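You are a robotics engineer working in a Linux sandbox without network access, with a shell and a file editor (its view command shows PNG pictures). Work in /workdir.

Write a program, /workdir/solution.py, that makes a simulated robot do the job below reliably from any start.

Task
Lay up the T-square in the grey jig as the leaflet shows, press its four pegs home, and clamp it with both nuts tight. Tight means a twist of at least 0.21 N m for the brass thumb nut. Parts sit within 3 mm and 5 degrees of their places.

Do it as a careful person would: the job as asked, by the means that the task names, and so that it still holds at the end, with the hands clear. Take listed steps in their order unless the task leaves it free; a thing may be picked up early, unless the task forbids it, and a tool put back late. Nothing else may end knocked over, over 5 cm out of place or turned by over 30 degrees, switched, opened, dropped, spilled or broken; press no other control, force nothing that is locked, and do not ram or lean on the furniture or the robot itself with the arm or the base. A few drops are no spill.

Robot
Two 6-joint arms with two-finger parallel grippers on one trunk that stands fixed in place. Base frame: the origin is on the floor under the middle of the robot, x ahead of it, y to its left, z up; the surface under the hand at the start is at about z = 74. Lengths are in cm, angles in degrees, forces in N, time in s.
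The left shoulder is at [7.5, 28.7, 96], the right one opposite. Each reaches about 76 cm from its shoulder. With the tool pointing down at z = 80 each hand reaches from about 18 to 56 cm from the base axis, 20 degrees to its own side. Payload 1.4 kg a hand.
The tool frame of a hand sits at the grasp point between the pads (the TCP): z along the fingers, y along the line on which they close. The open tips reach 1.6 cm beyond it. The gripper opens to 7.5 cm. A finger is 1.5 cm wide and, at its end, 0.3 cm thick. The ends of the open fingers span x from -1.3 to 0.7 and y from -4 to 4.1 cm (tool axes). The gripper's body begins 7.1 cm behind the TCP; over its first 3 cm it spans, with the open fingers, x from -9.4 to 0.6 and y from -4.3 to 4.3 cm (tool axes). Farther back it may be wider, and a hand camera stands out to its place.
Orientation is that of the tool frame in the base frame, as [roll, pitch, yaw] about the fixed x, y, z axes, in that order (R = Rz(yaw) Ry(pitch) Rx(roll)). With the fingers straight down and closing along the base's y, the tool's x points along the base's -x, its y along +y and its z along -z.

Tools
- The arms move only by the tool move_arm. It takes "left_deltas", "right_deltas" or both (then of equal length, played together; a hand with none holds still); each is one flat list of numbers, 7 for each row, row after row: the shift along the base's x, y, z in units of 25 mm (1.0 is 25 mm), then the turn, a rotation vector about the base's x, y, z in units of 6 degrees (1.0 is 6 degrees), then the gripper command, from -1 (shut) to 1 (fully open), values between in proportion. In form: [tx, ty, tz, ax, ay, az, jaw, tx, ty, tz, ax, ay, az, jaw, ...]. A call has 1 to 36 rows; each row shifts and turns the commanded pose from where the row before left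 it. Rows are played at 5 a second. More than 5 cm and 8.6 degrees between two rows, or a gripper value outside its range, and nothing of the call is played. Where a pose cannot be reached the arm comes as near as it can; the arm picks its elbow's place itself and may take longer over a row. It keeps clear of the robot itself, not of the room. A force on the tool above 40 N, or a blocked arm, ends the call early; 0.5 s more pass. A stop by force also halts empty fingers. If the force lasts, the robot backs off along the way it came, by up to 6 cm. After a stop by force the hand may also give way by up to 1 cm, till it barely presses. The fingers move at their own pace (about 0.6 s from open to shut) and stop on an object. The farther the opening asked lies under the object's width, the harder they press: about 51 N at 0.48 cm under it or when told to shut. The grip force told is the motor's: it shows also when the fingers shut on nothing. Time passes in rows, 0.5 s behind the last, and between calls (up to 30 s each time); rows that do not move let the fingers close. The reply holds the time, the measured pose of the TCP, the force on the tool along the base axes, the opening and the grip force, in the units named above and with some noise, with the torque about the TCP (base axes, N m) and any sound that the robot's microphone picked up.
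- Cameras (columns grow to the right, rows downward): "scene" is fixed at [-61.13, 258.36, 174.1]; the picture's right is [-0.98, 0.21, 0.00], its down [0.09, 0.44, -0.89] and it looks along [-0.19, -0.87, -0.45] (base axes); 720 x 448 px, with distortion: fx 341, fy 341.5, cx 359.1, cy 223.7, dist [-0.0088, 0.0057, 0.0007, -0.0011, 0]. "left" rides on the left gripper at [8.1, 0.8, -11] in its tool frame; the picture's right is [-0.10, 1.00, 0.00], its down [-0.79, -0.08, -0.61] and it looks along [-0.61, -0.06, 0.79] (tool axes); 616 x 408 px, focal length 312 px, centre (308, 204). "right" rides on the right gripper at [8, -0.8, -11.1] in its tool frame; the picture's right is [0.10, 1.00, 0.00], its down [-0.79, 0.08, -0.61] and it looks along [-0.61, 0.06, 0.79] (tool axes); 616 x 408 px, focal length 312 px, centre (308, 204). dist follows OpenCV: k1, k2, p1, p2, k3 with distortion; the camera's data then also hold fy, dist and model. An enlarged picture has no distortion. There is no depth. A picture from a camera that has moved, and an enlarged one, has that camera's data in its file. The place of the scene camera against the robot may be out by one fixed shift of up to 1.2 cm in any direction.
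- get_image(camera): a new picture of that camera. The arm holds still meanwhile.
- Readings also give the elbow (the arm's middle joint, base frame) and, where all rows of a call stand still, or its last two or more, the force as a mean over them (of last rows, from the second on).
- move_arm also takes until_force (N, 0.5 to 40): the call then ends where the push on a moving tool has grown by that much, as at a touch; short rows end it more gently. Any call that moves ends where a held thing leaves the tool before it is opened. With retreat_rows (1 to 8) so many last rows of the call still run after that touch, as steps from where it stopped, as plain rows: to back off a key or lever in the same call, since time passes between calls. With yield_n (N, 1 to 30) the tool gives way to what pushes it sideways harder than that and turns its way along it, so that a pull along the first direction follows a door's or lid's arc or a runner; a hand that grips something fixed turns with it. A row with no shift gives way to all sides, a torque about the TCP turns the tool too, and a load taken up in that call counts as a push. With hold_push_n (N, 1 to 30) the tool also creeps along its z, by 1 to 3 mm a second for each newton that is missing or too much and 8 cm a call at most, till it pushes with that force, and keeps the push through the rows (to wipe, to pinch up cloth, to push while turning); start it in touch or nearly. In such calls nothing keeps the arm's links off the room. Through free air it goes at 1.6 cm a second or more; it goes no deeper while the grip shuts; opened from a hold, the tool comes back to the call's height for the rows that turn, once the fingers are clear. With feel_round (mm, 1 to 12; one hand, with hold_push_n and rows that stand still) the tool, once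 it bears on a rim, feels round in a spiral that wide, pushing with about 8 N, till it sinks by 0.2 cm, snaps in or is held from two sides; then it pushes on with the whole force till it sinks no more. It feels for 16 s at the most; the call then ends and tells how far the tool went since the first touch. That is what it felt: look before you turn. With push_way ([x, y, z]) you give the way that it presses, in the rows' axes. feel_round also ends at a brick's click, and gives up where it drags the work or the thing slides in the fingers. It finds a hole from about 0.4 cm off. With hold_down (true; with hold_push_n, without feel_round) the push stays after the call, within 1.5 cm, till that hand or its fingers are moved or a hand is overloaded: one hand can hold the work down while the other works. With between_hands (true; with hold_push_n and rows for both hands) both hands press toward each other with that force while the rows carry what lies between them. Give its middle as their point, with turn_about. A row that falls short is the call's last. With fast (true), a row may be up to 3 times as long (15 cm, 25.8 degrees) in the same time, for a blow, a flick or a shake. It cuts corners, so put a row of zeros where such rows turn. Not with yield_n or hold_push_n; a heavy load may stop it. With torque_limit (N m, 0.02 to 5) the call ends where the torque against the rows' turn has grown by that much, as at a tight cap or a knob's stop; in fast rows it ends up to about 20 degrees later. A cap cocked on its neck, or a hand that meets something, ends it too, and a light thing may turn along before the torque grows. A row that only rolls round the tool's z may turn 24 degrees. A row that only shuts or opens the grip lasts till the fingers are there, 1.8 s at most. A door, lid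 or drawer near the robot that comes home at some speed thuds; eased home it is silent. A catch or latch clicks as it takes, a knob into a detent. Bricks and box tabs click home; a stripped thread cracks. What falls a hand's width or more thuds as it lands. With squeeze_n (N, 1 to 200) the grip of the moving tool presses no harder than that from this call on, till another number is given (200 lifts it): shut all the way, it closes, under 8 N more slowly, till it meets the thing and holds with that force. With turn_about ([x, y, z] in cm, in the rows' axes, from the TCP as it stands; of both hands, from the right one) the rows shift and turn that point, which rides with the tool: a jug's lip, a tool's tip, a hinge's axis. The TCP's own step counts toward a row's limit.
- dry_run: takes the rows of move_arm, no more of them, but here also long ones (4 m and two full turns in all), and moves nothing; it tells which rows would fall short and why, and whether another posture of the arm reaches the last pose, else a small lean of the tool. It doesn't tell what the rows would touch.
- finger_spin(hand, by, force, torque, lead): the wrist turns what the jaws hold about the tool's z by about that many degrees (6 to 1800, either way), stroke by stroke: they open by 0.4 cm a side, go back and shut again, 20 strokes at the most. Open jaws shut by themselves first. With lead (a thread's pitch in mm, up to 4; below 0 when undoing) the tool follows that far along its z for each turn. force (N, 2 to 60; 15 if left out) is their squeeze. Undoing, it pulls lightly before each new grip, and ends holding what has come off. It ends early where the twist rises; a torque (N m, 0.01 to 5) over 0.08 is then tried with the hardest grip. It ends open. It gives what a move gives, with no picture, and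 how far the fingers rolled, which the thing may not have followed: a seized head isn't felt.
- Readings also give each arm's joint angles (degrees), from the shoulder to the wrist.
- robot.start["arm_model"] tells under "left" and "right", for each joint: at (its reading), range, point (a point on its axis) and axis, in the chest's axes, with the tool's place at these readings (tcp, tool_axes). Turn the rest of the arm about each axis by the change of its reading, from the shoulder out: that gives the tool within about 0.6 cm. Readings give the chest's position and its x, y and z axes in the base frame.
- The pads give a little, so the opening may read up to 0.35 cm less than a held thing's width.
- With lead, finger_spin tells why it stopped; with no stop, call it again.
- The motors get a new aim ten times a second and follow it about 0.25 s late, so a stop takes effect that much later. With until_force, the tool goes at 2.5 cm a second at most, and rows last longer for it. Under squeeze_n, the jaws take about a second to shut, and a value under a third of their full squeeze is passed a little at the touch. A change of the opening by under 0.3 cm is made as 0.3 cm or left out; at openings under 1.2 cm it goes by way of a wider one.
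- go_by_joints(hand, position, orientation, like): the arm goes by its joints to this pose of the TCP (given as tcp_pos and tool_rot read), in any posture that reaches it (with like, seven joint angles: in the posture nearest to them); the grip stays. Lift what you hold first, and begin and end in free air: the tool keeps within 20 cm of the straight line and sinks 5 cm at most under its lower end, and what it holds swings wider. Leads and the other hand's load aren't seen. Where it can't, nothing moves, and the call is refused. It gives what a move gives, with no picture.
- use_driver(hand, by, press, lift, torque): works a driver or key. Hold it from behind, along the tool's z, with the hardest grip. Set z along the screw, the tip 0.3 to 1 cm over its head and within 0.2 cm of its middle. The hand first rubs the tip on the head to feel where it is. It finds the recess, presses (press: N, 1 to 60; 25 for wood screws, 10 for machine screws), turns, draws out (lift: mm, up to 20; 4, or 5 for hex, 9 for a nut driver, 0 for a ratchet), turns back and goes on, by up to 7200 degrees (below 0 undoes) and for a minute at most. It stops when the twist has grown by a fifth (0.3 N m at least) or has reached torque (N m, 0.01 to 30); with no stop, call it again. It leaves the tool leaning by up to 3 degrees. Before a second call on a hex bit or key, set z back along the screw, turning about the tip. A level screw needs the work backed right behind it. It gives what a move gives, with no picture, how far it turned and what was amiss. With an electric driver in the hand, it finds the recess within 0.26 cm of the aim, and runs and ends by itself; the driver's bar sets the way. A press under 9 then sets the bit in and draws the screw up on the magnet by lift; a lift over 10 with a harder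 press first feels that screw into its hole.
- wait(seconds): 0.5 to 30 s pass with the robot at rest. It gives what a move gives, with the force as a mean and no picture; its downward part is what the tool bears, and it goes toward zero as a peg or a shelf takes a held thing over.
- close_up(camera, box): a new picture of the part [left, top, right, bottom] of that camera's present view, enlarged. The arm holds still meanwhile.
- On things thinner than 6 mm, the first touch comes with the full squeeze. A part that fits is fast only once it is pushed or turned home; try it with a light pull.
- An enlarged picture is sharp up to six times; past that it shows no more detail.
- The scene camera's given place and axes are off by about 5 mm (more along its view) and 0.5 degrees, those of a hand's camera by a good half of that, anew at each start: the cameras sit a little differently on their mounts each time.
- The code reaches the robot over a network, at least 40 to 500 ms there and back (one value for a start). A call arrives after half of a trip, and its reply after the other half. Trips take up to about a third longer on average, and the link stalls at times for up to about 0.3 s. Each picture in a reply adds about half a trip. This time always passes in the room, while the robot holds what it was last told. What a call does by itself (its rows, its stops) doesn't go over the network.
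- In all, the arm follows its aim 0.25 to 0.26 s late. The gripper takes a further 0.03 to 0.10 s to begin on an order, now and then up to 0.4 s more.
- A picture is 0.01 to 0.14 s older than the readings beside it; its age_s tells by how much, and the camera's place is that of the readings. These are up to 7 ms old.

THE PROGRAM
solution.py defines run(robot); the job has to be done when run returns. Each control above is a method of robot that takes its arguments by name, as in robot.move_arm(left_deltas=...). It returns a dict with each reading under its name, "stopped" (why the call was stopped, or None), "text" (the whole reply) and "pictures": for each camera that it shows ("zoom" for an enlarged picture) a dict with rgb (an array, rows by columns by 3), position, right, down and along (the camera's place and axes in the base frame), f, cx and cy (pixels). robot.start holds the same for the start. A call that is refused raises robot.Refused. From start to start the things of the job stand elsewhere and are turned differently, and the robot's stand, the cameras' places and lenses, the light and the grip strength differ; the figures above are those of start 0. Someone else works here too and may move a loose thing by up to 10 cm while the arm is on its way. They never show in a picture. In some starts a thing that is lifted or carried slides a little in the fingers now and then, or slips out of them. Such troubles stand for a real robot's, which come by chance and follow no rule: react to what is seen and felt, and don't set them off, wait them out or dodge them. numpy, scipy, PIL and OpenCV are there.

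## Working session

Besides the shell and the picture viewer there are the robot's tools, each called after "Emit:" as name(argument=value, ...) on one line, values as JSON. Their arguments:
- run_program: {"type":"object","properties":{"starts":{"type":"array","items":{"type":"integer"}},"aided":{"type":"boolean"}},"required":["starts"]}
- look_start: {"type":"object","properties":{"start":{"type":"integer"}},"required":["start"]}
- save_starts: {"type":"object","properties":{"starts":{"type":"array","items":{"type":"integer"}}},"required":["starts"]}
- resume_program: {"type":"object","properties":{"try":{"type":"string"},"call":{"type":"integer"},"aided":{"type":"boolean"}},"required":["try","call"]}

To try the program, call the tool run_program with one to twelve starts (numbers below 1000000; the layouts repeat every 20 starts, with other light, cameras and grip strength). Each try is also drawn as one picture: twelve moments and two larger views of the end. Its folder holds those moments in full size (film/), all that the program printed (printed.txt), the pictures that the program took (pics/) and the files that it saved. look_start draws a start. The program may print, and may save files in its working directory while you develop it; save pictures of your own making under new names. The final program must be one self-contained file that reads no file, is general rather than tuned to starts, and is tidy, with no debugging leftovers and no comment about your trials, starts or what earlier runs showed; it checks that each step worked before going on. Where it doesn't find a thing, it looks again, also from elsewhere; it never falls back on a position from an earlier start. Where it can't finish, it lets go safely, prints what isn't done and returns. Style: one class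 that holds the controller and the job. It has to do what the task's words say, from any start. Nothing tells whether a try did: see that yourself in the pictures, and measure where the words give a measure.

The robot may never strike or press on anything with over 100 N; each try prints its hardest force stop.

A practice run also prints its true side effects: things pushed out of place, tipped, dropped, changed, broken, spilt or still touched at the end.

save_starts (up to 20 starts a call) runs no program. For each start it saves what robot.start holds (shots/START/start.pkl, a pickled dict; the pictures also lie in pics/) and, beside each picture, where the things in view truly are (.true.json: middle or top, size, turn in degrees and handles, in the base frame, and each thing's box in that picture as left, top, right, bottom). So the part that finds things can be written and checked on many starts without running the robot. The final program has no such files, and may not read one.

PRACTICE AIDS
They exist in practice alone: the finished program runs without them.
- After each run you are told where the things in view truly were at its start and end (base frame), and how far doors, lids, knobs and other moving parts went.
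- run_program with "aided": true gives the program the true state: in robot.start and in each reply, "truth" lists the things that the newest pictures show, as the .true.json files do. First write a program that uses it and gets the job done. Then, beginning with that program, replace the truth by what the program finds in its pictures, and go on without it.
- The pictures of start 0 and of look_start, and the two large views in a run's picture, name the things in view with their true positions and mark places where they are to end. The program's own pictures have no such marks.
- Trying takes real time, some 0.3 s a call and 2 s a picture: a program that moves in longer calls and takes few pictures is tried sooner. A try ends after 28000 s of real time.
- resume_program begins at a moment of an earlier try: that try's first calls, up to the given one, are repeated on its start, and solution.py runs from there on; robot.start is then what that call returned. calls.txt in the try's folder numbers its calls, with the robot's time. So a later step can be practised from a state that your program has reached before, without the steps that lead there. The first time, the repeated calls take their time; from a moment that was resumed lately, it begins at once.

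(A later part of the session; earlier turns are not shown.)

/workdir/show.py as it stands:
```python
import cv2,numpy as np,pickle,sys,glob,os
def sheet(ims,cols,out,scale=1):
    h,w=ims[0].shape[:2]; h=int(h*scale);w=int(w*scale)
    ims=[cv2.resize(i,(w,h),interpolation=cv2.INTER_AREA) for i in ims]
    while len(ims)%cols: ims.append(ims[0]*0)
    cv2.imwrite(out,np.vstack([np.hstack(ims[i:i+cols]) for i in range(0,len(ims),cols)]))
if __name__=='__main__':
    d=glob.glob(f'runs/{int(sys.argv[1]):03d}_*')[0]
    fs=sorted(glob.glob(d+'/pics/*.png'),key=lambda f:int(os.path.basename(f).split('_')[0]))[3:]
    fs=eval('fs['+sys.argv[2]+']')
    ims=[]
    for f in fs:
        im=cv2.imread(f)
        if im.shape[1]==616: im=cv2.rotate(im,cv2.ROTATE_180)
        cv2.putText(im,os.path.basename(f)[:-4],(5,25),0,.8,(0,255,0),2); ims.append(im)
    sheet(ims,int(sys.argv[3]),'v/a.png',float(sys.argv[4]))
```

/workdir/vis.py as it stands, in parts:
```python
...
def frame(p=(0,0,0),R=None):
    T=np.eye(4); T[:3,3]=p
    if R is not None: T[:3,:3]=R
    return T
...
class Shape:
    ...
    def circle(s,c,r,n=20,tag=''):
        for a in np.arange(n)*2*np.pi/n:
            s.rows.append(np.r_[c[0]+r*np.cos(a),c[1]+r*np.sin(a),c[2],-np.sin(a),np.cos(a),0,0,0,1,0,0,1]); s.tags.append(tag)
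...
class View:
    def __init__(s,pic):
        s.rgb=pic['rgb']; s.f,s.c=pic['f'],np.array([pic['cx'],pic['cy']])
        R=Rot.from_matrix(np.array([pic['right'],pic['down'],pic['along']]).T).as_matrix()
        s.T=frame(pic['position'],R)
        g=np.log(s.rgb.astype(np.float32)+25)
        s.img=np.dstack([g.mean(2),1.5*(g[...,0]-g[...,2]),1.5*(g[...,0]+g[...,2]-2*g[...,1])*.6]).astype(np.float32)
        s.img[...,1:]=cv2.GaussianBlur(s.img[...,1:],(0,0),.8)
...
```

View /workdir/v/a.png

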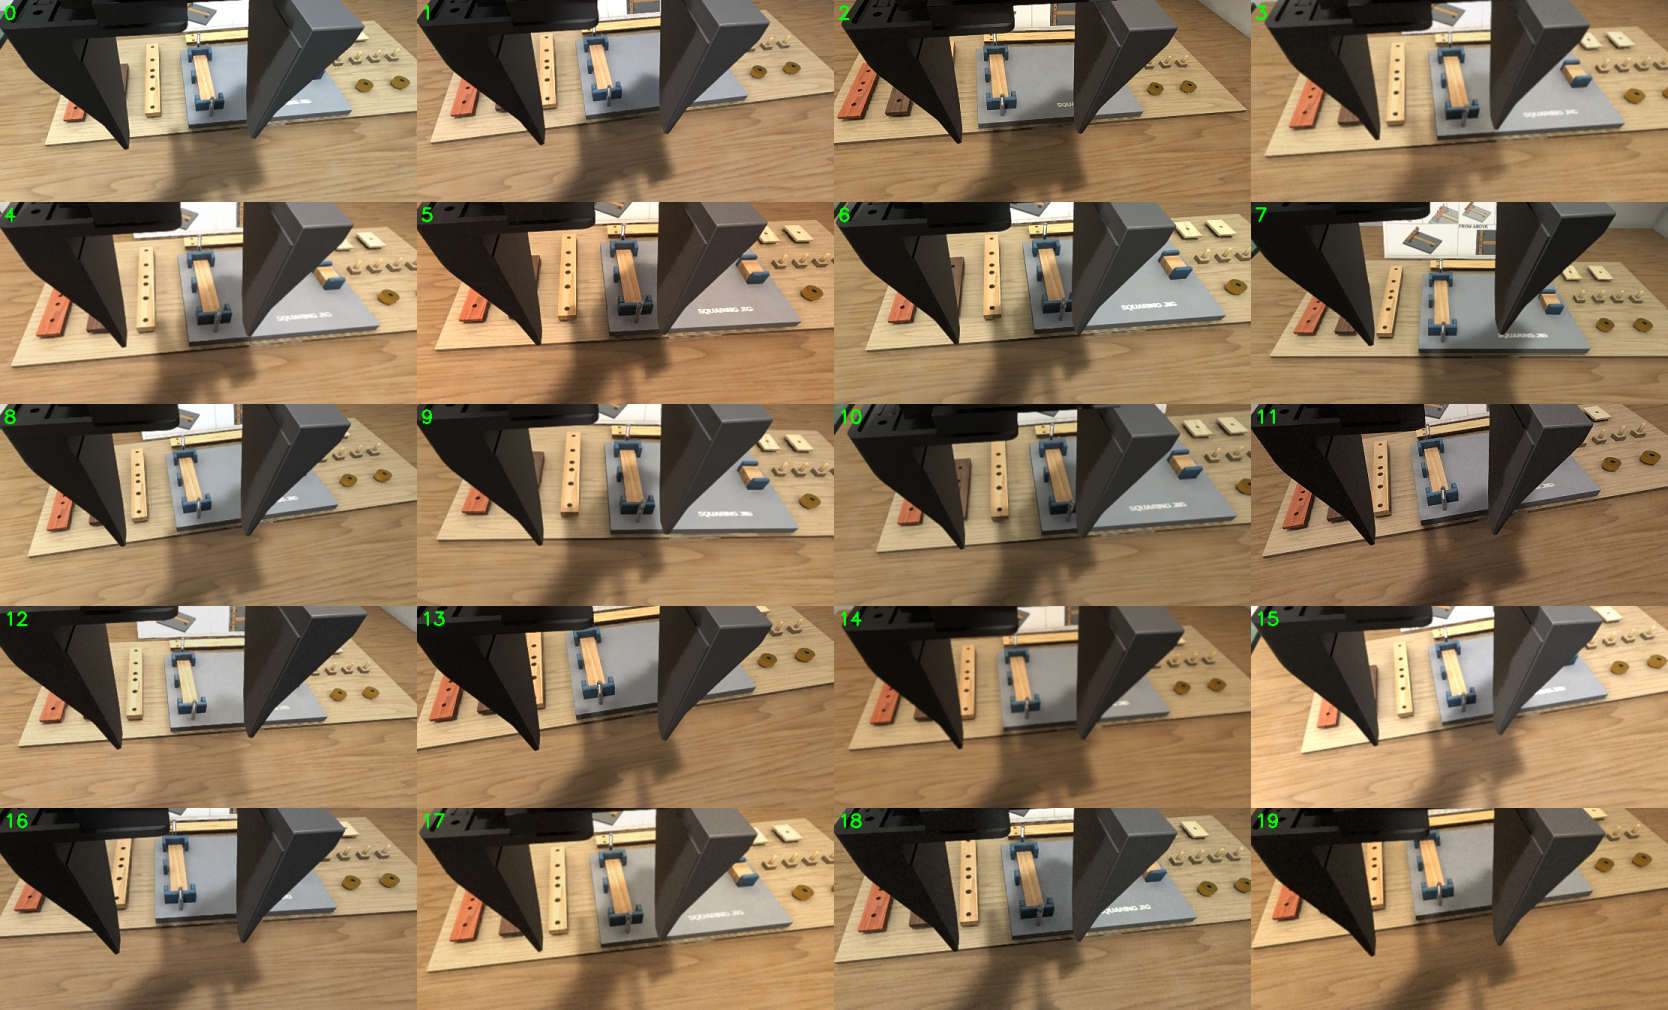

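```bash
mkdir -p /workdir/src; cd /workdir; cat > src/a_geom.py <<'EOF'
"""Lays up the T-square in its jig, presses the four pegs home and clamps it with both nuts.

Lengths are in cm and angles in degrees, except inside twists (radians). A pose is a 4 x 4 matrix.
"""
import itertools
from types import SimpleNamespace as Record

import cv2
import numpy as np
from numpy.linalg import inv, norm
from scipy.spatial import ConvexHull
from scipy.spatial.transform import Rotation

X, Y, Z = np.eye(3)


# ---------------------------------------------------------------- poses

def pose(place=(0, 0, 0), axes=np.eye(3)):
    matrix = np.eye(4)
    matrix[:3, :3], matrix[:3, 3] = axes, place
    return matrix


def twist(vector):
    """The pose made of a shift and a rotation vector."""
    return pose(vector[:3], cv2.Rodrigues(np.array(vector[3:], float))[0])


def untwist(matrix):
    return np.r_[matrix[:3, 3], Rotation.from_matrix(matrix[:3, :3]).as_rotvec()]


def shift(x=0.0, y=0.0, z=0.0):
    return pose((x, y, z))


def turn(axis, degrees):
    return twist(np.r_[0, 0, 0, axis * np.radians(degrees)])


def flat(x, y, z, yaw=0.0):
    return shift(x, y, z) @ turn(Z, yaw)


def pointing(place, heading, tilt):
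    """A tool at this place, its fingers raised from straight down by tilt toward heading."""
    return flat(*place, heading) @ turn(Y, 180 - tilt)


def apply(matrix, points):
    return np.asarray(points, float) @ matrix[:3, :3].T + matrix[:3, 3]


def gap(goal, start):
    """The shift and the rotation vector, in base axes, that lead from one pose to another."""
    return np.r_[goal[:3, 3] - start[:3, 3], untwist(goal @ inv(start))[3:]]


def yaw_of(matrix):
    return np.degrees(np.arctan2(matrix[1, 0] - matrix[0, 1], matrix[0, 0] + matrix[1, 1]))


def lean_of(matrix):
    return np.degrees(np.arccos(np.clip(matrix[2, 2], -1, 1)))


def wrap(degrees, period=360):
    return (degrees + period / 2) % period - period / 2


def unit(vectors):
    return vectors / (norm(vectors, axis=-1, keepdims=True) + 1e-12)


def grid(*axes):
    return np.stack(np.meshgrid(*axes, indexing="ij"), -1).reshape(-1, len(axes))


def span(reach, step):
    count = int(round(reach / step))
    return np.arange(-count, count + 1) * step

EOF
cat > src/b_shapes.py <<'EOF'

# ---------------------------------------------------------------- shapes
# A shape is a set of convex solids, which hide what lies behind them, and of edge points. An edge
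# point is a row: place, direction, the normals of its two faces, and a radius. A radius above
# zero marks the outline of a round rod, which depends on where it is seen from.

def solid(corners):
    corners = np.array(corners, float).reshape(-1, 3)
    planes = np.unique(ConvexHull(corners).equations.round(6), axis=0)
    return Record(solids=[(corners, planes)], edges=np.zeros((0, 13)))


def join(*shapes):
    return Record(solids=[one for shape in shapes for one in shape.solids],
                  edges=np.vstack([shape.edges for shape in shapes]))


def line(start, end, face_a, face_b, step):
    start, end = np.array(start, float), np.array(end, float)
    count = int(round(norm(end - start) / step))
    rows = [np.r_[start + (end - start) * (i + 0.5) / count, unit(end - start), face_a, face_b, 0]
            for i in range(count)]
    return Record(solids=[], edges=np.array(rows).reshape(-1, 13))


def prism(rings, step, uprights=True):
    """A convex solid through level rings of corners, lowest first, each counter-clockwise."""
    rings = np.array(rings, float)
    ahead = np.roll(rings, -1, 1)
    sides = unit(np.cross((ahead - rings)[:-1], np.diff(rings, axis=0)))
    faces = [[-Z] * rings.shape[1], *sides, [Z] * rings.shape[1]]
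    parts = [solid(rings)]
    for k, i in np.ndindex(rings.shape[:2]):
        parts.append(line(rings[k, i], ahead[k, i], faces[k][i], faces[k + 1][i], step))
        if uprights and k < len(sides):
            parts.append(line(rings[k, i], rings[k + 1, i], sides[k, i - 1], sides[k, i], step))
    return join(*parts)


def block(xs, ys, zs, step, bevel=0.0):
    (x0, x1), (y0, y1) = sorted(xs), sorted(ys)
    levels = [(zs[0], 0), (zs[1] - 1.5 * bevel, 0)] + [(zs[1], bevel)] * (bevel > 0)
    return prism([[(x0 + b, y0 + b, z), (x1 - b, y0 + b, z), (x1 - b, y1 - b, z), (x0 + b, y1 - b, z)]
                  for z, b in levels], step)


def ring(x, y, z, radius, count):
    angles = np.arange(count) * 2 * np.pi / count
    return np.c_[x + radius * np.cos(angles), y + radius * np.sin(angles), np.full(count, z)]


def rim(x, y, z, radius, count=14, face=Z):
    """A level circle, such as the mouth of a hole."""
    along = np.cross(Z, ring(0, 0, 0, 1, count))
    faces = np.tile(np.r_[face, face, 0], (count, 1))
    return Record(solids=[], edges=np.c_[ring(x, y, z, radius, count), along, faces])


def rod(x, y, zs, radius, step):
    """An upright round rod."""
    rows = [np.r_[x, y, z, side * Z, np.zeros(6), radius]
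            for z in np.arange(zs[0] + step / 2, zs[1], step) for side in (1, -1)]
    body = solid([ring(x, y, z, 0.98 * radius, 12) for z in zs])
    return Record(solids=body.solids, edges=np.array(rows))


def strip(length, width, height, holes, radius):
    """A drilled strip of wood along x, with its origin in the middle of its underside."""
    body = block((-length / 2, length / 2), (-width / 2, width / 2), (0, height), 0.3)
    return join(body, *[rim(x, y, height, r) for (x, y), r in zip(holes, np.resize(radius, len(holes)))])


# The jig's origin is under the middle of its plate; x runs along the head, y from tail to head.
PLATE, BED, FENCE = 1.8, 2.6, 4.4
HEAD, TAIL, STUD, STUD_TOP = 11.5, -12.0, 9.8, 7.1
BORES = (-4.75, -0.95, 0.95, 4.75)


def jig_shape():
    up = (PLATE, FENCE)
    parts = [block((-11.4, 11.4), (-16, 16), (0, PLATE), 0.8),
             block((-7.64, 7.64), (HEAD - 1.5, HEAD + 1.5), (PLATE, BED), 0.5),
             block((-0.9, 0.9), (HEAD + 1.94, HEAD + 2.74), up, 0.3, 0.15),
             block((-1.9, 1.9), (TAIL - 1.5, TAIL + 1.5), (PLATE, 3.55), 0.4)]
    for a in (1, -1):
        parts += [block((a * 7.64, a * 8.44), (HEAD - 2.74, HEAD + 2.74), up, 0.3, 0.15),
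                  block((a * 6.2, a * 7.64), (HEAD + 1.94, HEAD + 2.74), up, 0.3, 0.15),
                  block((a * 6.2, a * 7.64), (HEAD - 1.94, HEAD - 2.74), up, 0.3, 0.15),
                  block((a * 1.94, a * 2.74), (TAIL - 1.5, TAIL + 1.5), up, 0.3, 0.15),
                  rod(a * STUD, HEAD, (PLATE, STUD_TOP - 0.15), 0.39, 0.25),
                  rim(a * STUD, HEAD, STUD_TOP, 0.3, 10)]
    return join(*parts)


def finger_edges(width):
    """The finger edges that a hand's own camera sees, in the tool frame."""
    parts = []
    for a in (1, -1):
        y = a * width / 2
        for start, end, step in [((0.47, y, 1.6), (-0.46, y, 1.6), 0.12),
                                 ((-0.75, y, 1.4), (-3.03, y + a * 0.07, -1.4), 0.18),
                                 ((0.68, y + a * 0.337, 1.3), (0.885, y + a * 0.615, -1.09), 0.2),
                                 ((0.92, y + a * 0.696, -1.52), (1.132, y + a * 1.564, -4), 0.11),
                                 ((0.656, y + a * 0.03, 1.6), (0.656, y + a * 0.13, 1.6), 0.05)]:
            parts.append(line(start, end, X, X, step))
    return join(*parts)


def gripper_shape(width):
    """The fingers and the gripper's body as solids, in the tool frame."""
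    parts = [solid(grid((-9.4, 0.6), (-4.6, 4.6), (-12, -7.1)))]
    for a in (1, -1):
        cuts = [(1.6, -0.6, 0.66, 0.3), (-1.4, -3.05, 0.92, 0.65), (-4, -5.2, 1.15, 1.6), (-7.1, -7.7, 1.3, 2.6)]
        faces = [grid((back, front), (a * width / 2, a * (width / 2 + thick)), [z]) for z, back, front, thick in cuts]
        parts += [solid(faces[:2]), solid(faces[1:])]
    return join(*parts)

EOF
cat > src/c_vision.py <<'EOF'

# ---------------------------------------------------------------- seeing
# A thing is a record with a shape and a pose. A shot is a record with a camera's pose and its
# views: the whole picture first, then any enlarged parts of it.

def make_view(picture):
    """A picture as brightness and two colour contrasts, all logarithmic, with its lens."""
    red, green, blue = np.log(picture["rgb"].astype(np.float32) + 25).transpose(2, 0, 1)
    colour = cv2.GaussianBlur(np.dstack([1.5 * (red - blue), 0.9 * (red + blue - 2 * green)]), (0, 0), 0.8)
    return Record(image=np.dstack([(red + green + blue) / 3, colour]), focal=picture["f"],
                  centre=np.array([picture["cx"], picture["cy"]]))


def camera_of(picture):
    axes = np.array([picture["right"], picture["down"], picture["along"]]).T
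    return pose(picture["position"], Rotation.from_matrix(axes).as_matrix())


def pixels(view, points):
    return view.centre + view.focal * points[..., :2] / np.maximum(points[..., 2:], 0.5)


def in_frame(view, where, margin=4):
    return ((where > margin) & (where < np.array(view.image.shape[1::-1]) - 1 - margin)).all(-1)


def sample(image, where):
    flat_list = where.reshape(-1, 2).astype(np.float32)
    padded = np.pad(flat_list, ((0, -len(flat_list) % 1024), (0, 0))).reshape(-1, 1024, 2)
    values = cv2.remap(image, padded, None, cv2.INTER_LINEAR)
    return values.reshape(-1, *image.shape[2:])[:len(flat_list)].reshape(where.shape[:-1] + image.shape[2:])


def hidden(thing, eye, points, grow=-0.02):
    """Which points lie behind or in the thing, grown by so much, as seen from eye."""
    local = apply(inv(thing.pose), np.vstack([eye, points]))
    covered = np.zeros(len(points), bool)
    for _, planes in thing.shape.solids:
        heights = local @ planes[:, :3].T + planes[:, 3] - grow
        a, b = heights[0], heights[1:]
        crossing = a / np.where(np.abs(a - b) < 1e-9, 1e-9, a - b)
        enters = np.where((a > 0) & (b <= 0), crossing, 0).max(1)
        leaves = np.where((a <= 0) & (b > 0), crossing, 1).min(1)
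        covered |= (enters < leaves) & ~((a > 0) & (b > 0)).any(1)
    return covered


def outline(thing, eye, others=()):
    """The places and directions of the thing's edge points that can be seen from eye."""
    rows, axes = thing.shape.edges, thing.pose[:3, :3]
    points, along = apply(thing.pose, rows[:, :3]), rows[:, 3:6] @ axes.T
    back = unit(eye - points)
    facing = np.maximum((back @ axes * rows[:, 6:9]).sum(1), (back @ axes * rows[:, 9:12]).sum(1))
    points = points + unit(np.cross(along, back)) * rows[:, 12:]
    seen = (facing > 0.08) | (rows[:, 12] > 0)
    seen[seen] = ~hidden(thing, eye, points[seen])
    for other in others:
        if other is not thing and seen.any():
            seen[seen] = ~hidden(other, eye, points[seen], getattr(other, "blur", -0.02))
    return points[seen], along[seen]


def find_edges(view, where, along, reach):
    """How far across each expected edge the likeliest real one lies (pixels), and how sure that is."""
    across = along[:, ::-1] * (-1, 1)
    steps = span(np.ceil(2.5 * reach + 3), 0.5)
    spots = where[:, None] + steps[:, None] * across[:, None]
    shade = sum(sample(view.image, spots + k * along[:, None]) for k in (-1.5, 0, 1.5)) / 3
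    slope = norm(shade[:, 5:-3] + shade[:, 6:-2] + shade[:, 7:-1] / 2
                 - shade[:, 3:-5] - shade[:, 2:-6] - shade[:, 1:-7] / 2, axis=2) / 2.5
    left, middle, right, steps = slope[:, :-2], slope[:, 1:-1], slope[:, 2:], steps[5:-5]
    sure = ((middle >= left) & (middle > right)) * middle ** 2 / (middle ** 2 + 0.08 ** 2)
    sure = sure * np.exp(-0.5 * (steps / reach) ** 2)
    best = np.arange(len(where)), (sure * np.sqrt(middle)).argmax(1)
    between = np.clip(0.5 * (left - right) / np.minimum(left - 2 * middle + right, -1e-9), -0.5, 0.5)
    return steps[best[1]] + 0.5 * between[best], sure[best]


def align(shots, things, others, pivot, spread, reaches, start=np.eye(4)):
    """The move of the things, as one body, that lays their edges on those in the shots.

    The move is expected to be within spread (three shifts, three turns) in the pivot's frame.
    reaches gives each round's search distance in pixels. Returns the move, the share of edge
    points that were met, and the move's covariance in the pivot's frame.
    """
    prior = np.diag(1 / np.r_[spread[:3], np.radians(spread[3:])] ** 2)
    seen = []
    for shot in shots:
        eye = apply(inv(start), shot.camera[:3, 3])
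        screens = [Record(**{**vars(other), "pose": inv(start) @ other.pose}) for other in others
                   if not any(other is thing for thing in things)]
        points, along = map(np.vstack, zip(*[outline(thing, eye, screens + list(things)) for thing in things]))
        seen.append((shot, apply(inv(pivot), points), along @ pivot[:3, :3]))
    move = inv(pivot) @ start @ pivot
    for reach in reaches:
        normal, pull, met = prior.copy(), -prior @ untwist(move), [np.zeros(5)]
        for shot, points, along in seen:
            to_camera = inv(shot.camera) @ pivot @ move
            ahead, tangent = apply(to_camera, points), along @ to_camera[:3, :3].T
            left_over = ahead[:, 2] > 2
            for view in shot.views[::-1]:
                where = pixels(view, ahead)
                use = left_over & in_frame(view, where)
                left_over = left_over & ~use
                if not use.any():
                    continue
                ray, depth = ahead[use, :2] / ahead[use, 2:], ahead[use, 2:]
                way = unit(tangent[use, :2] - ray * tangent[use, 2:])
                miss, sure = find_edges(view, where[use], way, reach * (view.focal / shot.views[0].focal) ** 0.5)
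                across = way[:, ::-1] * (-1, 1)
                rate = view.focal / depth * np.c_[across, -(across * ray).sum(1)] @ to_camera[:3, :3]
                rate = np.c_[rate, np.cross(points[use], rate)]
                normal += rate.T @ (rate * sure[:, None]) / 4
                pull += rate.T @ (sure * miss) / 4
                met.append(sure)
        move = move @ twist(np.linalg.solve(normal, pull))
    return pivot @ move @ inv(pivot), np.concatenate(met).mean(), inv(normal)


def cover(shot, view, things):
    """The part of the view that these things fill, as a mask."""
    mask = np.zeros(view.image.shape[:2], np.uint8)
    for thing in things:
        for corners, _ in thing.shape.solids:
            ahead = apply(inv(shot.camera) @ thing.pose, corners)
            if ahead[:, 2].max() > 2:
                cv2.fillConvexPoly(mask, cv2.convexHull(pixels(view, ahead).round().astype(np.int32)), 1)
    return cv2.dilate(mask, np.ones((7, 7), np.uint8)) > 0


def edge_field(view, masked, blur):
    """Edge strength times the cosine and sine of twice the edge's angle, for each pixel."""
    image = cv2.GaussianBlur(view.image, (0, 0), 0.7)
    dx, dy = cv2.Sobel(image, cv2.CV_32F, 1, 0) / 4, cv2.Sobel(image, cv2.CV_32F, 0, 1) / 4
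    xx, xy, yy = (dx * dx).sum(2), (dx * dy).sum(2), (dy * dy).sum(2)
    field = np.dstack([yy - xx, -2 * xy]) / (xx + yy + 0.15 ** 2)[..., None] * ~masked[..., None]
    return cv2.GaussianBlur(field.astype(np.float32), (0, 0), blur)


def scan(shot, view, field, points, along, shifts):
    """How well edge points agree with an edge field after each of these shifts."""
    axes = shot.camera[:3, :3]
    ahead = (apply(inv(shot.camera), points)[:, None] + shifts @ axes).astype(np.float32)
    tangent = (along @ axes).astype(np.float32)[:, None]
    ray = ahead[..., :2] / np.maximum(ahead[..., 2:], 0.5)
    u, v = (tangent[..., :2] - ray * tangent[..., 2:]).transpose(2, 0, 1)
    found = sample(field, view.centre.astype(np.float32) + np.float32(view.focal) * ray)
    return ((found[..., 0] * (u * u - v * v) + found[..., 1] * 2 * u * v) / (u * u + v * v + 1e-6)).mean(0)


def thin(points, along, count):
    keep = np.unique(np.linspace(0, len(points) - 1, count).astype(int)) if len(points) else []
    return points[keep], along[keep]


def jig_by_colour(shot, screens, floor):
    """Rough poses of the jig, from its blue fences and grey plate among the warm wood."""
    view = shot.views[0]
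    warmth, free = view.image[..., 1], ~cover(shot, view, screens)
    blue, cool = (np.tanh((level - warmth) / 0.15) * free for level in (-0.45, 0.25))
    fences = [grid((-8.04, 8.04), HEAD + span(2.4, 0.8), (3.2, 4.2)), grid((-6.8, 6.8), HEAD + span(2.3, 2.3)[::2], (3.2, 4.2)),
              grid((-0.5, 0.5), [HEAD + 2.3], (3.2, 4.2)), grid((-2.34, 2.34), TAIL + span(1, 1), (3.2, 4.2))]
    border = [grid((-10.6, 10.6), span(15, 3), [PLATE]), grid(span(9, 3), (-15.2, 15.2), [PLATE])]
    around = [grid((-13, 13), span(15, 3), [PLATE]), grid(span(9, 3), (-17.6, 17.6), [PLATE]),
              grid(span(4, 1), [HEAD], [BED]), grid(span(1, 1), [TAIL], [3.55])]
    tests = [(blue, np.vstack(fences)), (cool, np.vstack(border)), (-cool, np.vstack(around))]

    def scores(poses, blur):
        to_camera = inv(shot.camera) @ poses
        return sum(sample(cv2.GaussianBlur(image.astype(np.float32), (0, 0), blur), pixels(
            view, points @ to_camera[:, :3, :3].transpose(0, 2, 1) + to_camera[:, None, :3, 3])).mean(1)
            for image, points in tests)

    def stack(places, turns):
        poses = np.tile(np.eye(4), (len(places), 1, 1))
        poses[:, :3, 3], poses[:, :3, :3] = places, Rotation.from_rotvec(turns).as_matrix()
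        return poses

    tries = grid(np.arange(34, 76, 1.5), span(36, 1.5), [floor], [0], [0], np.radians(np.arange(0, 360, 10)))
    marks = np.concatenate([scores(stack(part[:, :3], part[:, 3:]), 5) for part in np.array_split(tries, 10)])
    rough, random = [], np.random.default_rng(0)
    for _ in range(3):
        best = tries[marks.argmax()]
        marks[(norm(tries[:, :2] - best[:2], axis=1) < 5) & (np.cos(tries[:, 5] - best[5]) > 0.9)] = -9
        base, mean, scatter = twist(best), np.zeros(6), np.diag([1.5, 1.5, 1.5, 0.06, 0.06, 0.1]) ** 2
        for blur in np.geomspace(6, 1.5, 14):
            draws = random.multivariate_normal(mean, 1.5 * scatter, 400)
            merit = scores(base @ stack(draws[:, :3], draws[:, 3:]), blur) - 0.02 * norm(draws[:, 2:5] / (2, 0.08, 0.08), axis=1) ** 2
            elite = draws[np.argsort(merit)[-60:]]
            mean, scatter = elite.mean(0), np.cov(elite.T)
        rough.append(base @ twist(mean))
    return rough

EOF
cat > dev.py <<'EOF'
import pickle,glob,sys,time
for _f in sorted(glob.glob('/workdir/src/[a-d]_*.py')): exec(compile(open(_f).read(),_f,'exec'))
from show import sheet
np.set_printoptions(precision=2,suppress=True,linewidth=170)
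def tool_of(r,h): return pose(r[h+'_tcp_pos'],Rotation.from_euler('xyz',r[h+'_tool_rot'],degrees=True).as_matrix())
def draw(rgb,view,cam,things,others=(),scale=1,cols=((0,255,0),(255,0,255),(0,255,255),(255,255,0),(0,0,255))):
    im=cv2.resize((255*(rgb[:,:,::-1]/255.)**.7).astype('uint8'),None,fx=scale,fy=scale,interpolation=cv2.INTER_CUBIC)
    for i,t in enumerate(things):
        P,_=outline(t,cam[:3,3],list(things)+list(others)); P=apply(inv(cam),P)
        for u,v in pixels(view,P[P[:,2]>1]):
            if abs(u)+abs(v)<3000: cv2.circle(im,(int(((u+.5)*scale-.5)*16),int(((v+.5)*scale-.5)*16)),12,cols[i%len(cols)],-1,cv2.LINE_AA,4)
    return cv2.rotate(im,cv2.ROTATE_180)
DEG=np.array([1,1,1,57.3,57.3,57.3])
EOF
cat > t1.py <<'EOF'
from dev import *
JIG=jig_shape(); out=[]; ims=[]
for run in ('010_start3','010_start4','004_start7','007_start7'):
  L=pickle.load(open(f'runs/{run}/log.pkl','rb'))
  for tag,h,box,pic,_,r in L:
    if box is not None or h=='scene': continue
    t0=time.time()
    sh=Record(camera=camera_of(pic),views=[make_view(pic)]); G=Record(shape=gripper_shape(r[h+'_grip_width']),pose=tool_of(r,h),blur=.3)
    res=[]
    for T in jig_by_colour(sh,[G],74.9):
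        jig=Record(shape=JIG,pose=T)
        D,sc,cov=align([sh],[jig],[G],T,(1,1,1,4,4,4),(5,4,4,3,3,2,2,1.5,1.5,1,1))
        res.append((sc,D@T,cov))
    sc,T,cov=max(res,key=lambda a:a[0])
    cam=flat(54.3,-6.5,74.9)@inv(T)@sh.camera
    print(run[-6:],tag,h[0],np.array([a[0] for a in res]),untwist(inv(sh.camera)@cam)*DEG,round(time.time()-t0,1))
    out.append((run,tag,h,sc,cam,sh.camera,r,cov,T))
    im=draw(pic['rgb'],sh.views[0],sh.camera,[Record(shape=JIG,pose=T)],[G]); im[cv2.rotate(cv2.morphologyEx(cover(sh,sh.views[0],[G]).astype('uint8'),cv2.MORPH_GRADIENT,np.ones((2,2))),cv2.ROTATE_180)>0]=(0,0,255); ims.append(im)
pickle.dump(out,open('cal.pkl','wb')); sheet([ims[i] for i in (0,3,4,10,13,16)],3,'v/a.png',.9)
EOF
python3 t1.py
```

```text
start3 l0 l [0.22 0.27 0.23] [ -0.7   20.28  24.65   4.35 -65.82  58.84] 0.6
start3 l1 l [0.43 0.13 0.42] [  1.16  14.77  26.06  -4.89 -75.27  46.19] 0.5
start3 l2 l [0.31 0.2  0.12] [ -22.62   10.28   24.01  -11.39 -159.09   59.73] 0.5
start3 l3 l [0.7  0.37 0.2 ] [-0.98  0.03 -0.82 -1.07  2.13  0.43] 0.6
start3 l4 l [0.2  0.24 0.24] [  3.78  21.51  26.91   3.31  65.53 -51.72] 0.5
start3 l5 l [0.23 0.11 0.09] [ 14.83   8.63  28.04  -6.73 -85.54  32.9 ] 0.5
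start3 l6 l [0.72 0.16 0.56] [ -31.95   24.22   21.93   -4.8  -130.2   121.25] 0.5
start3 l8 l [0.68 0.29 0.03] [-0.99  0.2  -0.62  0.09  2.25  0.76] 0.6
start3 l9 l [0.67 0.29 0.  ] [-0.76 -0.01 -0.94 -1.05  2.11  0.01] 0.6
start3 r0 r [0.14 0.19 0.34] [  9.59   9.62  19.54   0.08 -72.59  48.93] 0.6
start3 r1 r [0.   0.   0.24] [  33.46    3.18    4.96    5.37 -130.83   48.75] 0.6
start3 r2 r [0.35 0.03 0.  ] [ -13.09    7.7    22.85    8.2  -167.53   56.1 ] 0.5
start3 r3 r [0.31 0.23 0.07] [ -12.19   14.35   25.24   12.76 -151.47   95.3 ] 0.6
start3 r4 r [0.41 0.28 0.3 ] [ -14.6    17.25   26.99    7.31 -150.09   97.89] 0.6
start3 r5 r [0.29 0.16 0.17] [ 15.42   6.76   9.75   8.16 -72.28  56.07] 0.6
start3 r6 r [0.77 0.21 0.18] [-0.26  0.09 -0.56  0.08  0.35 -0.78] 0.6
start3 r7 r [0.8  0.25 0.23] [ 0.28 -0.11 -0.53 -0.62 -0.33 -1.26] 0.6
start3 r8 r [0.39 0.15 0.25] [ -23.18   11.11   21.11    6.98 -155.75   89.1 ] 0.6
start3 r9 r [0.85 0.23 0.  ] [ 0.25  0.03 -0.57  0.03 -0.3  -1.14] 0.6
start4 l0 l [0.22 0.16 0.73] [-0.37 -0.26 -0.23 -2.02 -0.17 -0.14] 0.6
start4 l1 l [0.27 0.12 0.24] [  0.95  12.91  22.32  -6.47 -69.62  46.33] 0.6
start4 l2 l [0.27 0.25 0.4 ] [-41.88   1.27  18.42 -12.03 152.77 -50.6 ] 0.6
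start4 l3 l [0.78 0.18 0.16] [-0.49  0.07 -0.02 -1.69  0.73  1.04] 0.6
start4 l4 l [0.3  0.32 0.28] [  5.3   21.02  27.02   3.24  65.6  -52.2 ] 0.6
start4 l5 l [0.73 0.26 0.51] [-0.33  0.04 -0.1  -1.63  0.45  0.4 ] 0.6
start4 l6 l [0.39 0.75 0.16] [ -32.93   23.63   21.51   -3.47 -129.55  124.34] 0.6
start4 l8 l [0.72 0.31 0.  ] [-0.57  0.18  0.14 -0.9   1.13  1.69] 0.6
start4 l9 l [0.72 0.28 0.16] [-0.27  0.02 -0.11 -1.65  0.73  0.65] 0.6
start4 r0 r [0.74 0.32 0.23] [-0.27  0.63 -0.39  2.8  -0.55  3.06] 0.6
start4 r1 r [0.26 0.   0.  ] [ 10.12   4.81  22.4    0.49 -87.87  30.47] 0.5
start4 r2 r [0.29 0.07 0.07] [ -13.64    7.94   23.57    5.17 -168.86   59.21] 0.6
start4 r3 r [0.24 0.72 0.18] [ 0.1  -0.22 -0.81  0.61  0.08  4.67] 0.6
start4 r4 r [0.39 0.75 0.38] [ 0.51 -0.48 -0.78 -1.13 -0.22  4.68] 0.6
start4 r5 r [0.25 0.75 0.26] [-0.03  0.47 -0.32  2.83 -0.36  3.32] 0.6
start4 r6 r [0.73 0.27 0.22] [-0.19  1.17  0.06  3.38 -1.84  2.02] 0.6
start4 r7 r [0.7 0.3 0.3] [-0.13  0.75 -0.65  2.26 -0.33  3.71] 0.6
start4 r8 r [0.3  0.25 0.1 ] [-24.98  11.02  22.25  -6.32 151.93 -86.19] 0.6
start4 r9 r [0.72 0.35 0.13] [ 0.13  0.34 -0.59  1.57  0.08  4.41] 0.5
start7 a l [0.47 0.23 0.22] [  9.21  22.73  27.55  -6.26 -61.51  57.83] 0.5
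start7 b l [0.28 0.15 0.  ] [  7.05  16.12  22.63  -9.23 -68.3   49.26] 0.6
start7 c l [0.51 0.51 0.52] [ -27.01   12.28   24.24   -9.53 -159.76   58.84] 0.6
start7 d l [0.75 0.23 0.17] [-2.23  0.52  0.89 -1.95  7.07 -0.22] 0.6
start7 e l [0.45 0.72 0.  ] [-2.17  0.4   0.41 -4.68  5.5  -4.93] 0.6
start7 f l [0.35 0.26 0.17] [ -22.12    9.12   40.22   -3.25 -166.77   37.97] 0.6
start7 g l [0.82 0.38 0.1 ] [-1.93 -0.8   0.42 -5.7   5.23 -3.34] 0.6
start7 h l [0.61 0.45 0.34] [-23.98  33.82  29.79  -5.61 -57.34  66.42] 0.5
start7 i l [0.23 0.39 0.23] [-26.14  14.51  45.97  -1.45 -86.41  28.86] 0.5
start7 j l [0.71 0.06 0.04] [-1.81  0.78  0.63  0.5   6.37  0.77] 0.6
start7 k l [0.57 0.76 0.7 ] [ -31.58    5.77   22.65   -4.52 -172.07   25.24] 0.6
start7 l r [0.7  0.25 0.3 ] [-0.1  -0.02  0.7   0.42  1.55  0.25] 0.5
start7 m r [0.83 0.14 0.16] [-0.15  0.27 -0.53  1.35  0.22 -0.3 ] 0.5
start7 n r [0.62 0.61 0.16] [-0.57 -0.2   0.85  1.9   3.53  0.72] 0.6
start7 o r [0.73 0.26 0.31] [-0.35  0.13 -0.39  1.5   0.52 -0.11] 0.6
start7 p r [0.47 0.   0.  ] [ 25.44   1.11   9.01   3.27 -85.85  22.63] 0.5
start7 q r [0.47 0.43 0.4 ] [-8.64 -2.99  0.81 -1.59 11.17  4.97] 0.5
start7 r r [0.78 0.35 0.3 ] [-0.43 -0.02 -0.6   1.64  0.59  0.05] 0.5
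start7 s r [0.78 0.38 0.15] [-0.57 -0.07 -0.59  1.62  0.87 -0.03] 0.6
start7 a l [0.25 0.22 0.22] [ -2.89  18.79  17.88  -1.09 -52.52  65.15] 0.5
start7 b l [0.2  0.24 0.21] [  0.07  14.47  31.46   2.7   77.71 -35.24] 0.5
start7 c l [0.27 0.19 0.12] [ 33.15   6.07  22.77  -3.86 -25.6    8.46] 0.5
start7 d l [0.79 0.31 0.25] [-1.86 -1.03  0.55 -5.7   5.21 -3.13] 0.5
start7 e l [0.61 0.79 0.7 ] [-1.64 -0.92  0.61 -4.79  5.99 -2.08] 0.5
start7 f l [0.28 0.26 0.33] [ 34.63   7.71  35.69  -2.31 -78.64  21.41] 0.5
start7 l r [0.56 0.17 0.28] [-0.43 -0.09  1.31  0.63  2.99  0.71] 0.5
start7 m r [0.56 0.18 0.55] [-1.92  0.43  2.32  4.53  8.2   1.9 ] 0.5
start7 n r [0.8  0.42 0.09] [-0.24  0.34 -0.44  1.2   0.19 -0.42] 0.5
start7 o r [0.74 0.33 0.29] [-0.28  0.15 -0.42  0.55  1.03  0.49] 0.5
start7 r r [0.37 0.28 0.23] [  -7.53    5.31   20.71    5.4  -156.68   41.9 ] 0.5
start7 s r [0.41 0.38 0.12] [  5.63   1.08  10.65 -17.03 176.19 -28.41] 0.5
```

View /workdir/v/a.png

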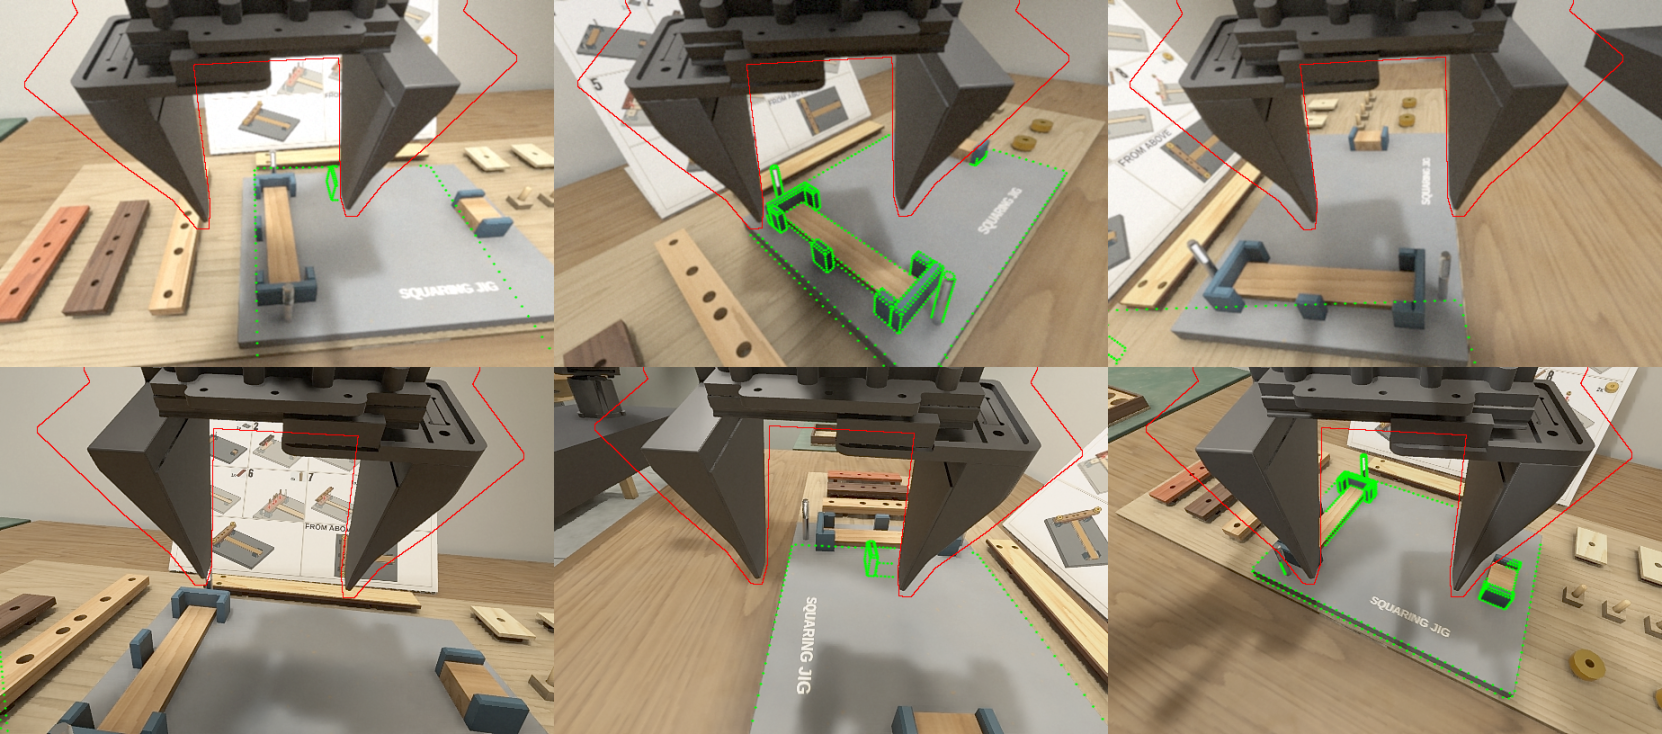

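```bash
cd /workdir; python3 - <<'EOF'
s=open('src/c_vision.py').read()
s=s.replace("""    blue, cool = (np.tanh((level - warmth) / 0.15) * free for level in (-0.45, 0.25))
""","""    grey = np.median(np.append(warmth[free & (warmth < 0.35)], 0))
    blue = (1 + np.tanh((grey - 0.3 - warmth) / 0.08)) * free
    cool = np.tanh((grey + 0.3 - warmth) / 0.15) * free
""")
s=s.replace("""    marks = np.concatenate([scores(stack(part[:, :3], part[:, 3:]), 5) for part in np.array_split(tries, 10)])
""","""    wide = [(cv2.dilate(blue, np.ones((13, 13))), tests[0][1])] + tests[1:]
    marks = np.concatenate([scores(wide, stack(part[:, :3], part[:, 3:]), 5) for part in np.array_split(tries, 10)])
""")
s=s.replace("def scores(poses, blur):","def scores(tests, poses, blur):").replace("merit = scores(base","merit = scores(tests, base")
open('src/c_vision.py','w').write(s)
s=open('src/b_shapes.py').read()
s=s.replace("(-7.1, -7.7, 1.3, 2.6)]","(-6, -6.9, 1.3, 2.5)]")
open('src/b_shapes.py','w').write(s)
EOF
python3 t1.py | awk '{printf "%s | ", $0; if (NR%2==0) print ""}' | sed 's/  */ /g'
```

```text
start3 l0 l [0.67 0.43 0.21] [-0.86 -0.44 -1. -2.11 1.22 -0.73] 0.6 | start3 l1 l [0.68 0.45 0.22] [-0.84 -0.42 -0.97 -1.92 1.17 -0.91] 0.6 | 
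start3 l2 l [0.66 0.44 0.21] [-1.02 0.23 -1.12 -1.06 1.98 -0.15] 0.6 | start3 l3 l [0.7 0.6 0.21] [-0.99 0.03 -0.82 -1.06 2.13 0.42] 0.7 | 
start3 l4 l [0.67 0.59 0.17] [-0.82 0.28 -0.74 0.35 2.67 0.6 ] 0.7 | start3 l5 l [0.66 0.18 0.25] [-0.83 -0.08 -0.79 -1.16 1.77 -0.27] 0.6 | 
start3 l6 l [0.69 0.29 0.19] [-0.65 -0.41 -1.15 -1.48 0.6 -1.61] 0.6 | start3 l8 l [0.67 0.58 0.28] [-0.98 0.2 -0.62 0.08 2.25 0.76] 0.6 | 
start3 l9 l [0.67 0.52 0.25] [-0.77 -0.01 -0.94 -1.05 2.12 0.02] 0.6 | start3 r0 r [0.85 0.47 0.21] [ 0.17 -0.21 -0.59 -0.52 -0.02 -1.24] 0.7 | 
start3 r1 r [0.84 0.4 0.3 ] [-0.04 -0.26 -0.52 -0.56 -0.08 -0.99] 0.6 | start3 r2 r [0.8 0.38 0.8 ] [ 0.03 -0.33 -0.59 -0.43 0.21 -0.46] 0.6 | 
start3 r3 r [0.83 0.51 0.83] [ 0.23 0.09 -0.37 0.45 -0.2 -1.11] 0.6 | start3 r4 r [0.78 0.47 0.78] [ 0.01 0.23 -0.4 0.7 0.07 -0.89] 0.6 | 
start3 r5 r [0.84 0.39 0.84] [ 0.18 -0.31 -0.58 -0.4 0.06 -1.16] 0.6 | start3 r6 r [0.76 0.25 0.69] [-0.23 0.04 -0.53 -0.05 0.33 -0.82] 0.6 | 
start3 r7 r [0.8 0.32 0.52] [ 0.28 -0.1 -0.52 -0.62 -0.32 -1.25] 0.6 | start3 r8 r [0.77 0.42 0.21] [-0.41 -0.33 -0.56 -0.62 0.27 -0.02] 0.6 | 
start3 r9 r [0.85 0.24 0.2 ] [ 0.25 0.03 -0.57 0.03 -0.29 -1.14] 0.7 | start4 l0 l [0.73 0.49 0.24] [-0.37 -0.26 -0.23 -2.01 -0.18 -0.14] 0.7 | 
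start4 l1 l [0.74 0.38 0.26] [-0.38 -0.26 -0.26 -2. -0.26 -0.27] 0.6 | start4 l2 l [0.7 0.33 0.21] [-0.5 0.23 -0.49 -1.49 0.34 0.53] 0.6 | 
start4 l3 l [0.78 0.68 0.28] [-0.5 0.08 -0.02 -1.67 0.74 1.05] 0.6 | start4 l4 l [0.71 0.61 0.2 ] [-0.44 0.26 0.1 -0.71 1.65 1.58] 0.7 | 
start4 l5 l [0.73 0.27 0.25] [-0.32 0.04 -0.1 -1.63 0.45 0.4 ] 0.6 | start4 l6 l [0.73 0.31 0.2 ] [-0.16 -0.23 -0.45 -1.18 -0.63 -0.86] 0.6 | 
start4 l8 l [0.72 0.62 0.72] [-0.57 0.19 0.14 -0.9 1.13 1.69] 0.6 | start4 l9 l [0.72 0.54 0.27] [-0.27 0.03 -0.11 -1.63 0.74 0.64] 0.6 | 
start4 r0 r [0.75 0.52 0.17] [-0.28 0.63 -0.4 2.8 -0.54 3.07] 0.6 | start4 r1 r [0.77 0.41 0.27] [-0.51 0.36 -0.03 3.06 -0.94 2.49] 0.6 | 
start4 r2 r [0.74 0.31 0.74] [-0.54 0.19 -0.62 2.6 0.06 3.62] 0.7 | start4 r3 r [0.71 0.34 0.71] [ 0.1 -0.22 -0.81 0.61 0.08 4.67] 0.7 | 
start4 r4 r [0.75 0.45 0.75] [ 0.51 -0.48 -0.78 -1.13 -0.22 4.67] 0.7 | start4 r5 r [0.75 0.43 0.19] [-0.03 0.47 -0.32 2.83 -0.36 3.32] 0.7 | 
start4 r6 r [0.69 0.63 0.21] [-0.35 1.45 0.09 4.07 -1.61 2.09] 0.7 | start4 r7 r [0.7 0.25 0.39] [-0.14 0.76 -0.65 2.27 -0.31 3.72] 0.7 | 
start4 r8 r [0.73 0.52 0.19] [-0.73 0.25 -0.85 2.37 -0.22 3.97] 0.7 | start4 r9 r [0.72 0.19 0.17] [ 0.13 0.34 -0.59 1.58 0.08 4.41] 0.7 | 
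start7 a l [0.73 0.54 0.23] [-2.26 -0.5 0.74 -4.89 6.32 -2.52] 0.7 | start7 b l [0.79 0.26 0.26] [-2.51 -0.26 0.59 -4.96 6.13 -2.25] 0.7 | 
start7 c l [0.82 0.2 0.19] [-2.43 -0.2 0.11 -5.82 5.6 -3.21] 0.7 | start7 d l [0.75 0.39 0.75] [-2.24 0.52 0.89 -1.95 7.08 -0.22] 0.7 | 
start7 e l [0.41 0.25 0.35] [-5.7 2.3 -1.79 -2.02 12.2 -4.39] 0.7 | start7 f l [0.71 0.23 0.27] [-2.2 0.31 0.08 -5.39 5.25 -5.24] 0.7 | 
start7 g l [0.82 0.3 0.21] [-1.92 -0.8 0.42 -5.68 5.22 -3.37] 0.7 | start7 h l [0.71 0.28 0.71] [-1.45 -0.61 0.4 -4.58 5.8 -2.17] 0.7 | 
start7 i l [0.32 0.24 0.31] [ 6.98 7.72 16.41 4.68 -23.2 5.07] 0.7 | start7 j l [0.47 0.63 0.5 ] [ 7.11 9.82 42.56 -15.95 -169.04 39.17] 0.8 | 
start7 k l [0.26 0.21 0.22] [ 13.28 -0.79 13.54 -4.52 -83.51 9.41] 0.8 | start7 l r [0.2 0.24 0.15] [ -6.95 8.9 10.15 -0.38 30.25 -28.53] 0.7 | 
start7 m r [0.82 0.29 0.24] [-0.27 0.32 -0.52 1.47 0.46 -0.31] 0.7 | start7 n r [0.24 0.21 0.23] [ 54.1 1.53 -11.41 6.03 -88.12 26.53] 0.7 | 
start7 o r [0.68 0.69 0.24] [-0.48 0.46 -0.3 2.47 0.82 0.23] 0.7 | start7 p r [0.79 0.24 0.25] [-0.36 0.1 -0.43 1.6 0.59 -0.46] 0.7 | 
start7 q r [0.65 0.23 0.25] [-2.67 -0.04 -1.66 0.85 2.54 0.56] 0.7 | start7 r r [0.78 0.46 0.34] [-0.43 -0.02 -0.6 1.64 0.59 0.05] 0.7 | 
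start7 s r [0.78 0.42 0.79] [-0.56 -0.04 -0.58 1.67 0.86 -0.08] 0.7 | start7 a l [0.78 0.38 0.26] [-2.09 -1.38 0.69 -6.08 4.3 -3.65] 0.7 | 
start7 b l [0.76 0.7 0.76] [-2. 0.83 1.04 0.46 6.74 0.58] 0.6 | start7 c l [0.78 0.77 0.31] [-2.18 -0.01 0.36 -5.39 5.65 -3.89] 0.6 | 
start7 d l [0.79 0.36 0.79] [-1.85 -1.03 0.55 -5.7 5.21 -3.13] 0.6 | start7 e l [0.22 0.2 0.24] [-49.39 -2.74 -4.36 3.45 63.22 -80.1 ] 0.6 | 
start7 f l [0.5 0.35 0.5 ] [ 68.06 2.24 46.88 -18.69 -89.67 26.56] 0.6 | start7 l r [0.83 0.22 0.22] [-0.69 0.48 -0.25 1.7 1.72 0.5 ] 0.5 | 
start7 m r [0.23 0.24 0.27] [-21.69 -3.15 8.97 -14.22 56.28 -9.78] 0.6 | start7 n r [0.8 0.33 0.44] [-0.24 0.34 -0.44 1.21 0.19 -0.42] 0.6 | 
start7 o r [0.74 0.74 0.32] [-0.28 0.15 -0.41 0.55 1.02 0.5 ] 0.7 | start7 r r [0.78 0.44 0.78] [-0.41 -0.12 -0.7 1.5 0.98 0.33] 0.7 | 
start7 s r [0.39 0.24 0.33] [-9.15 -0.6 -2.04 2.23 14.64 6.81] 0.7 | 
```

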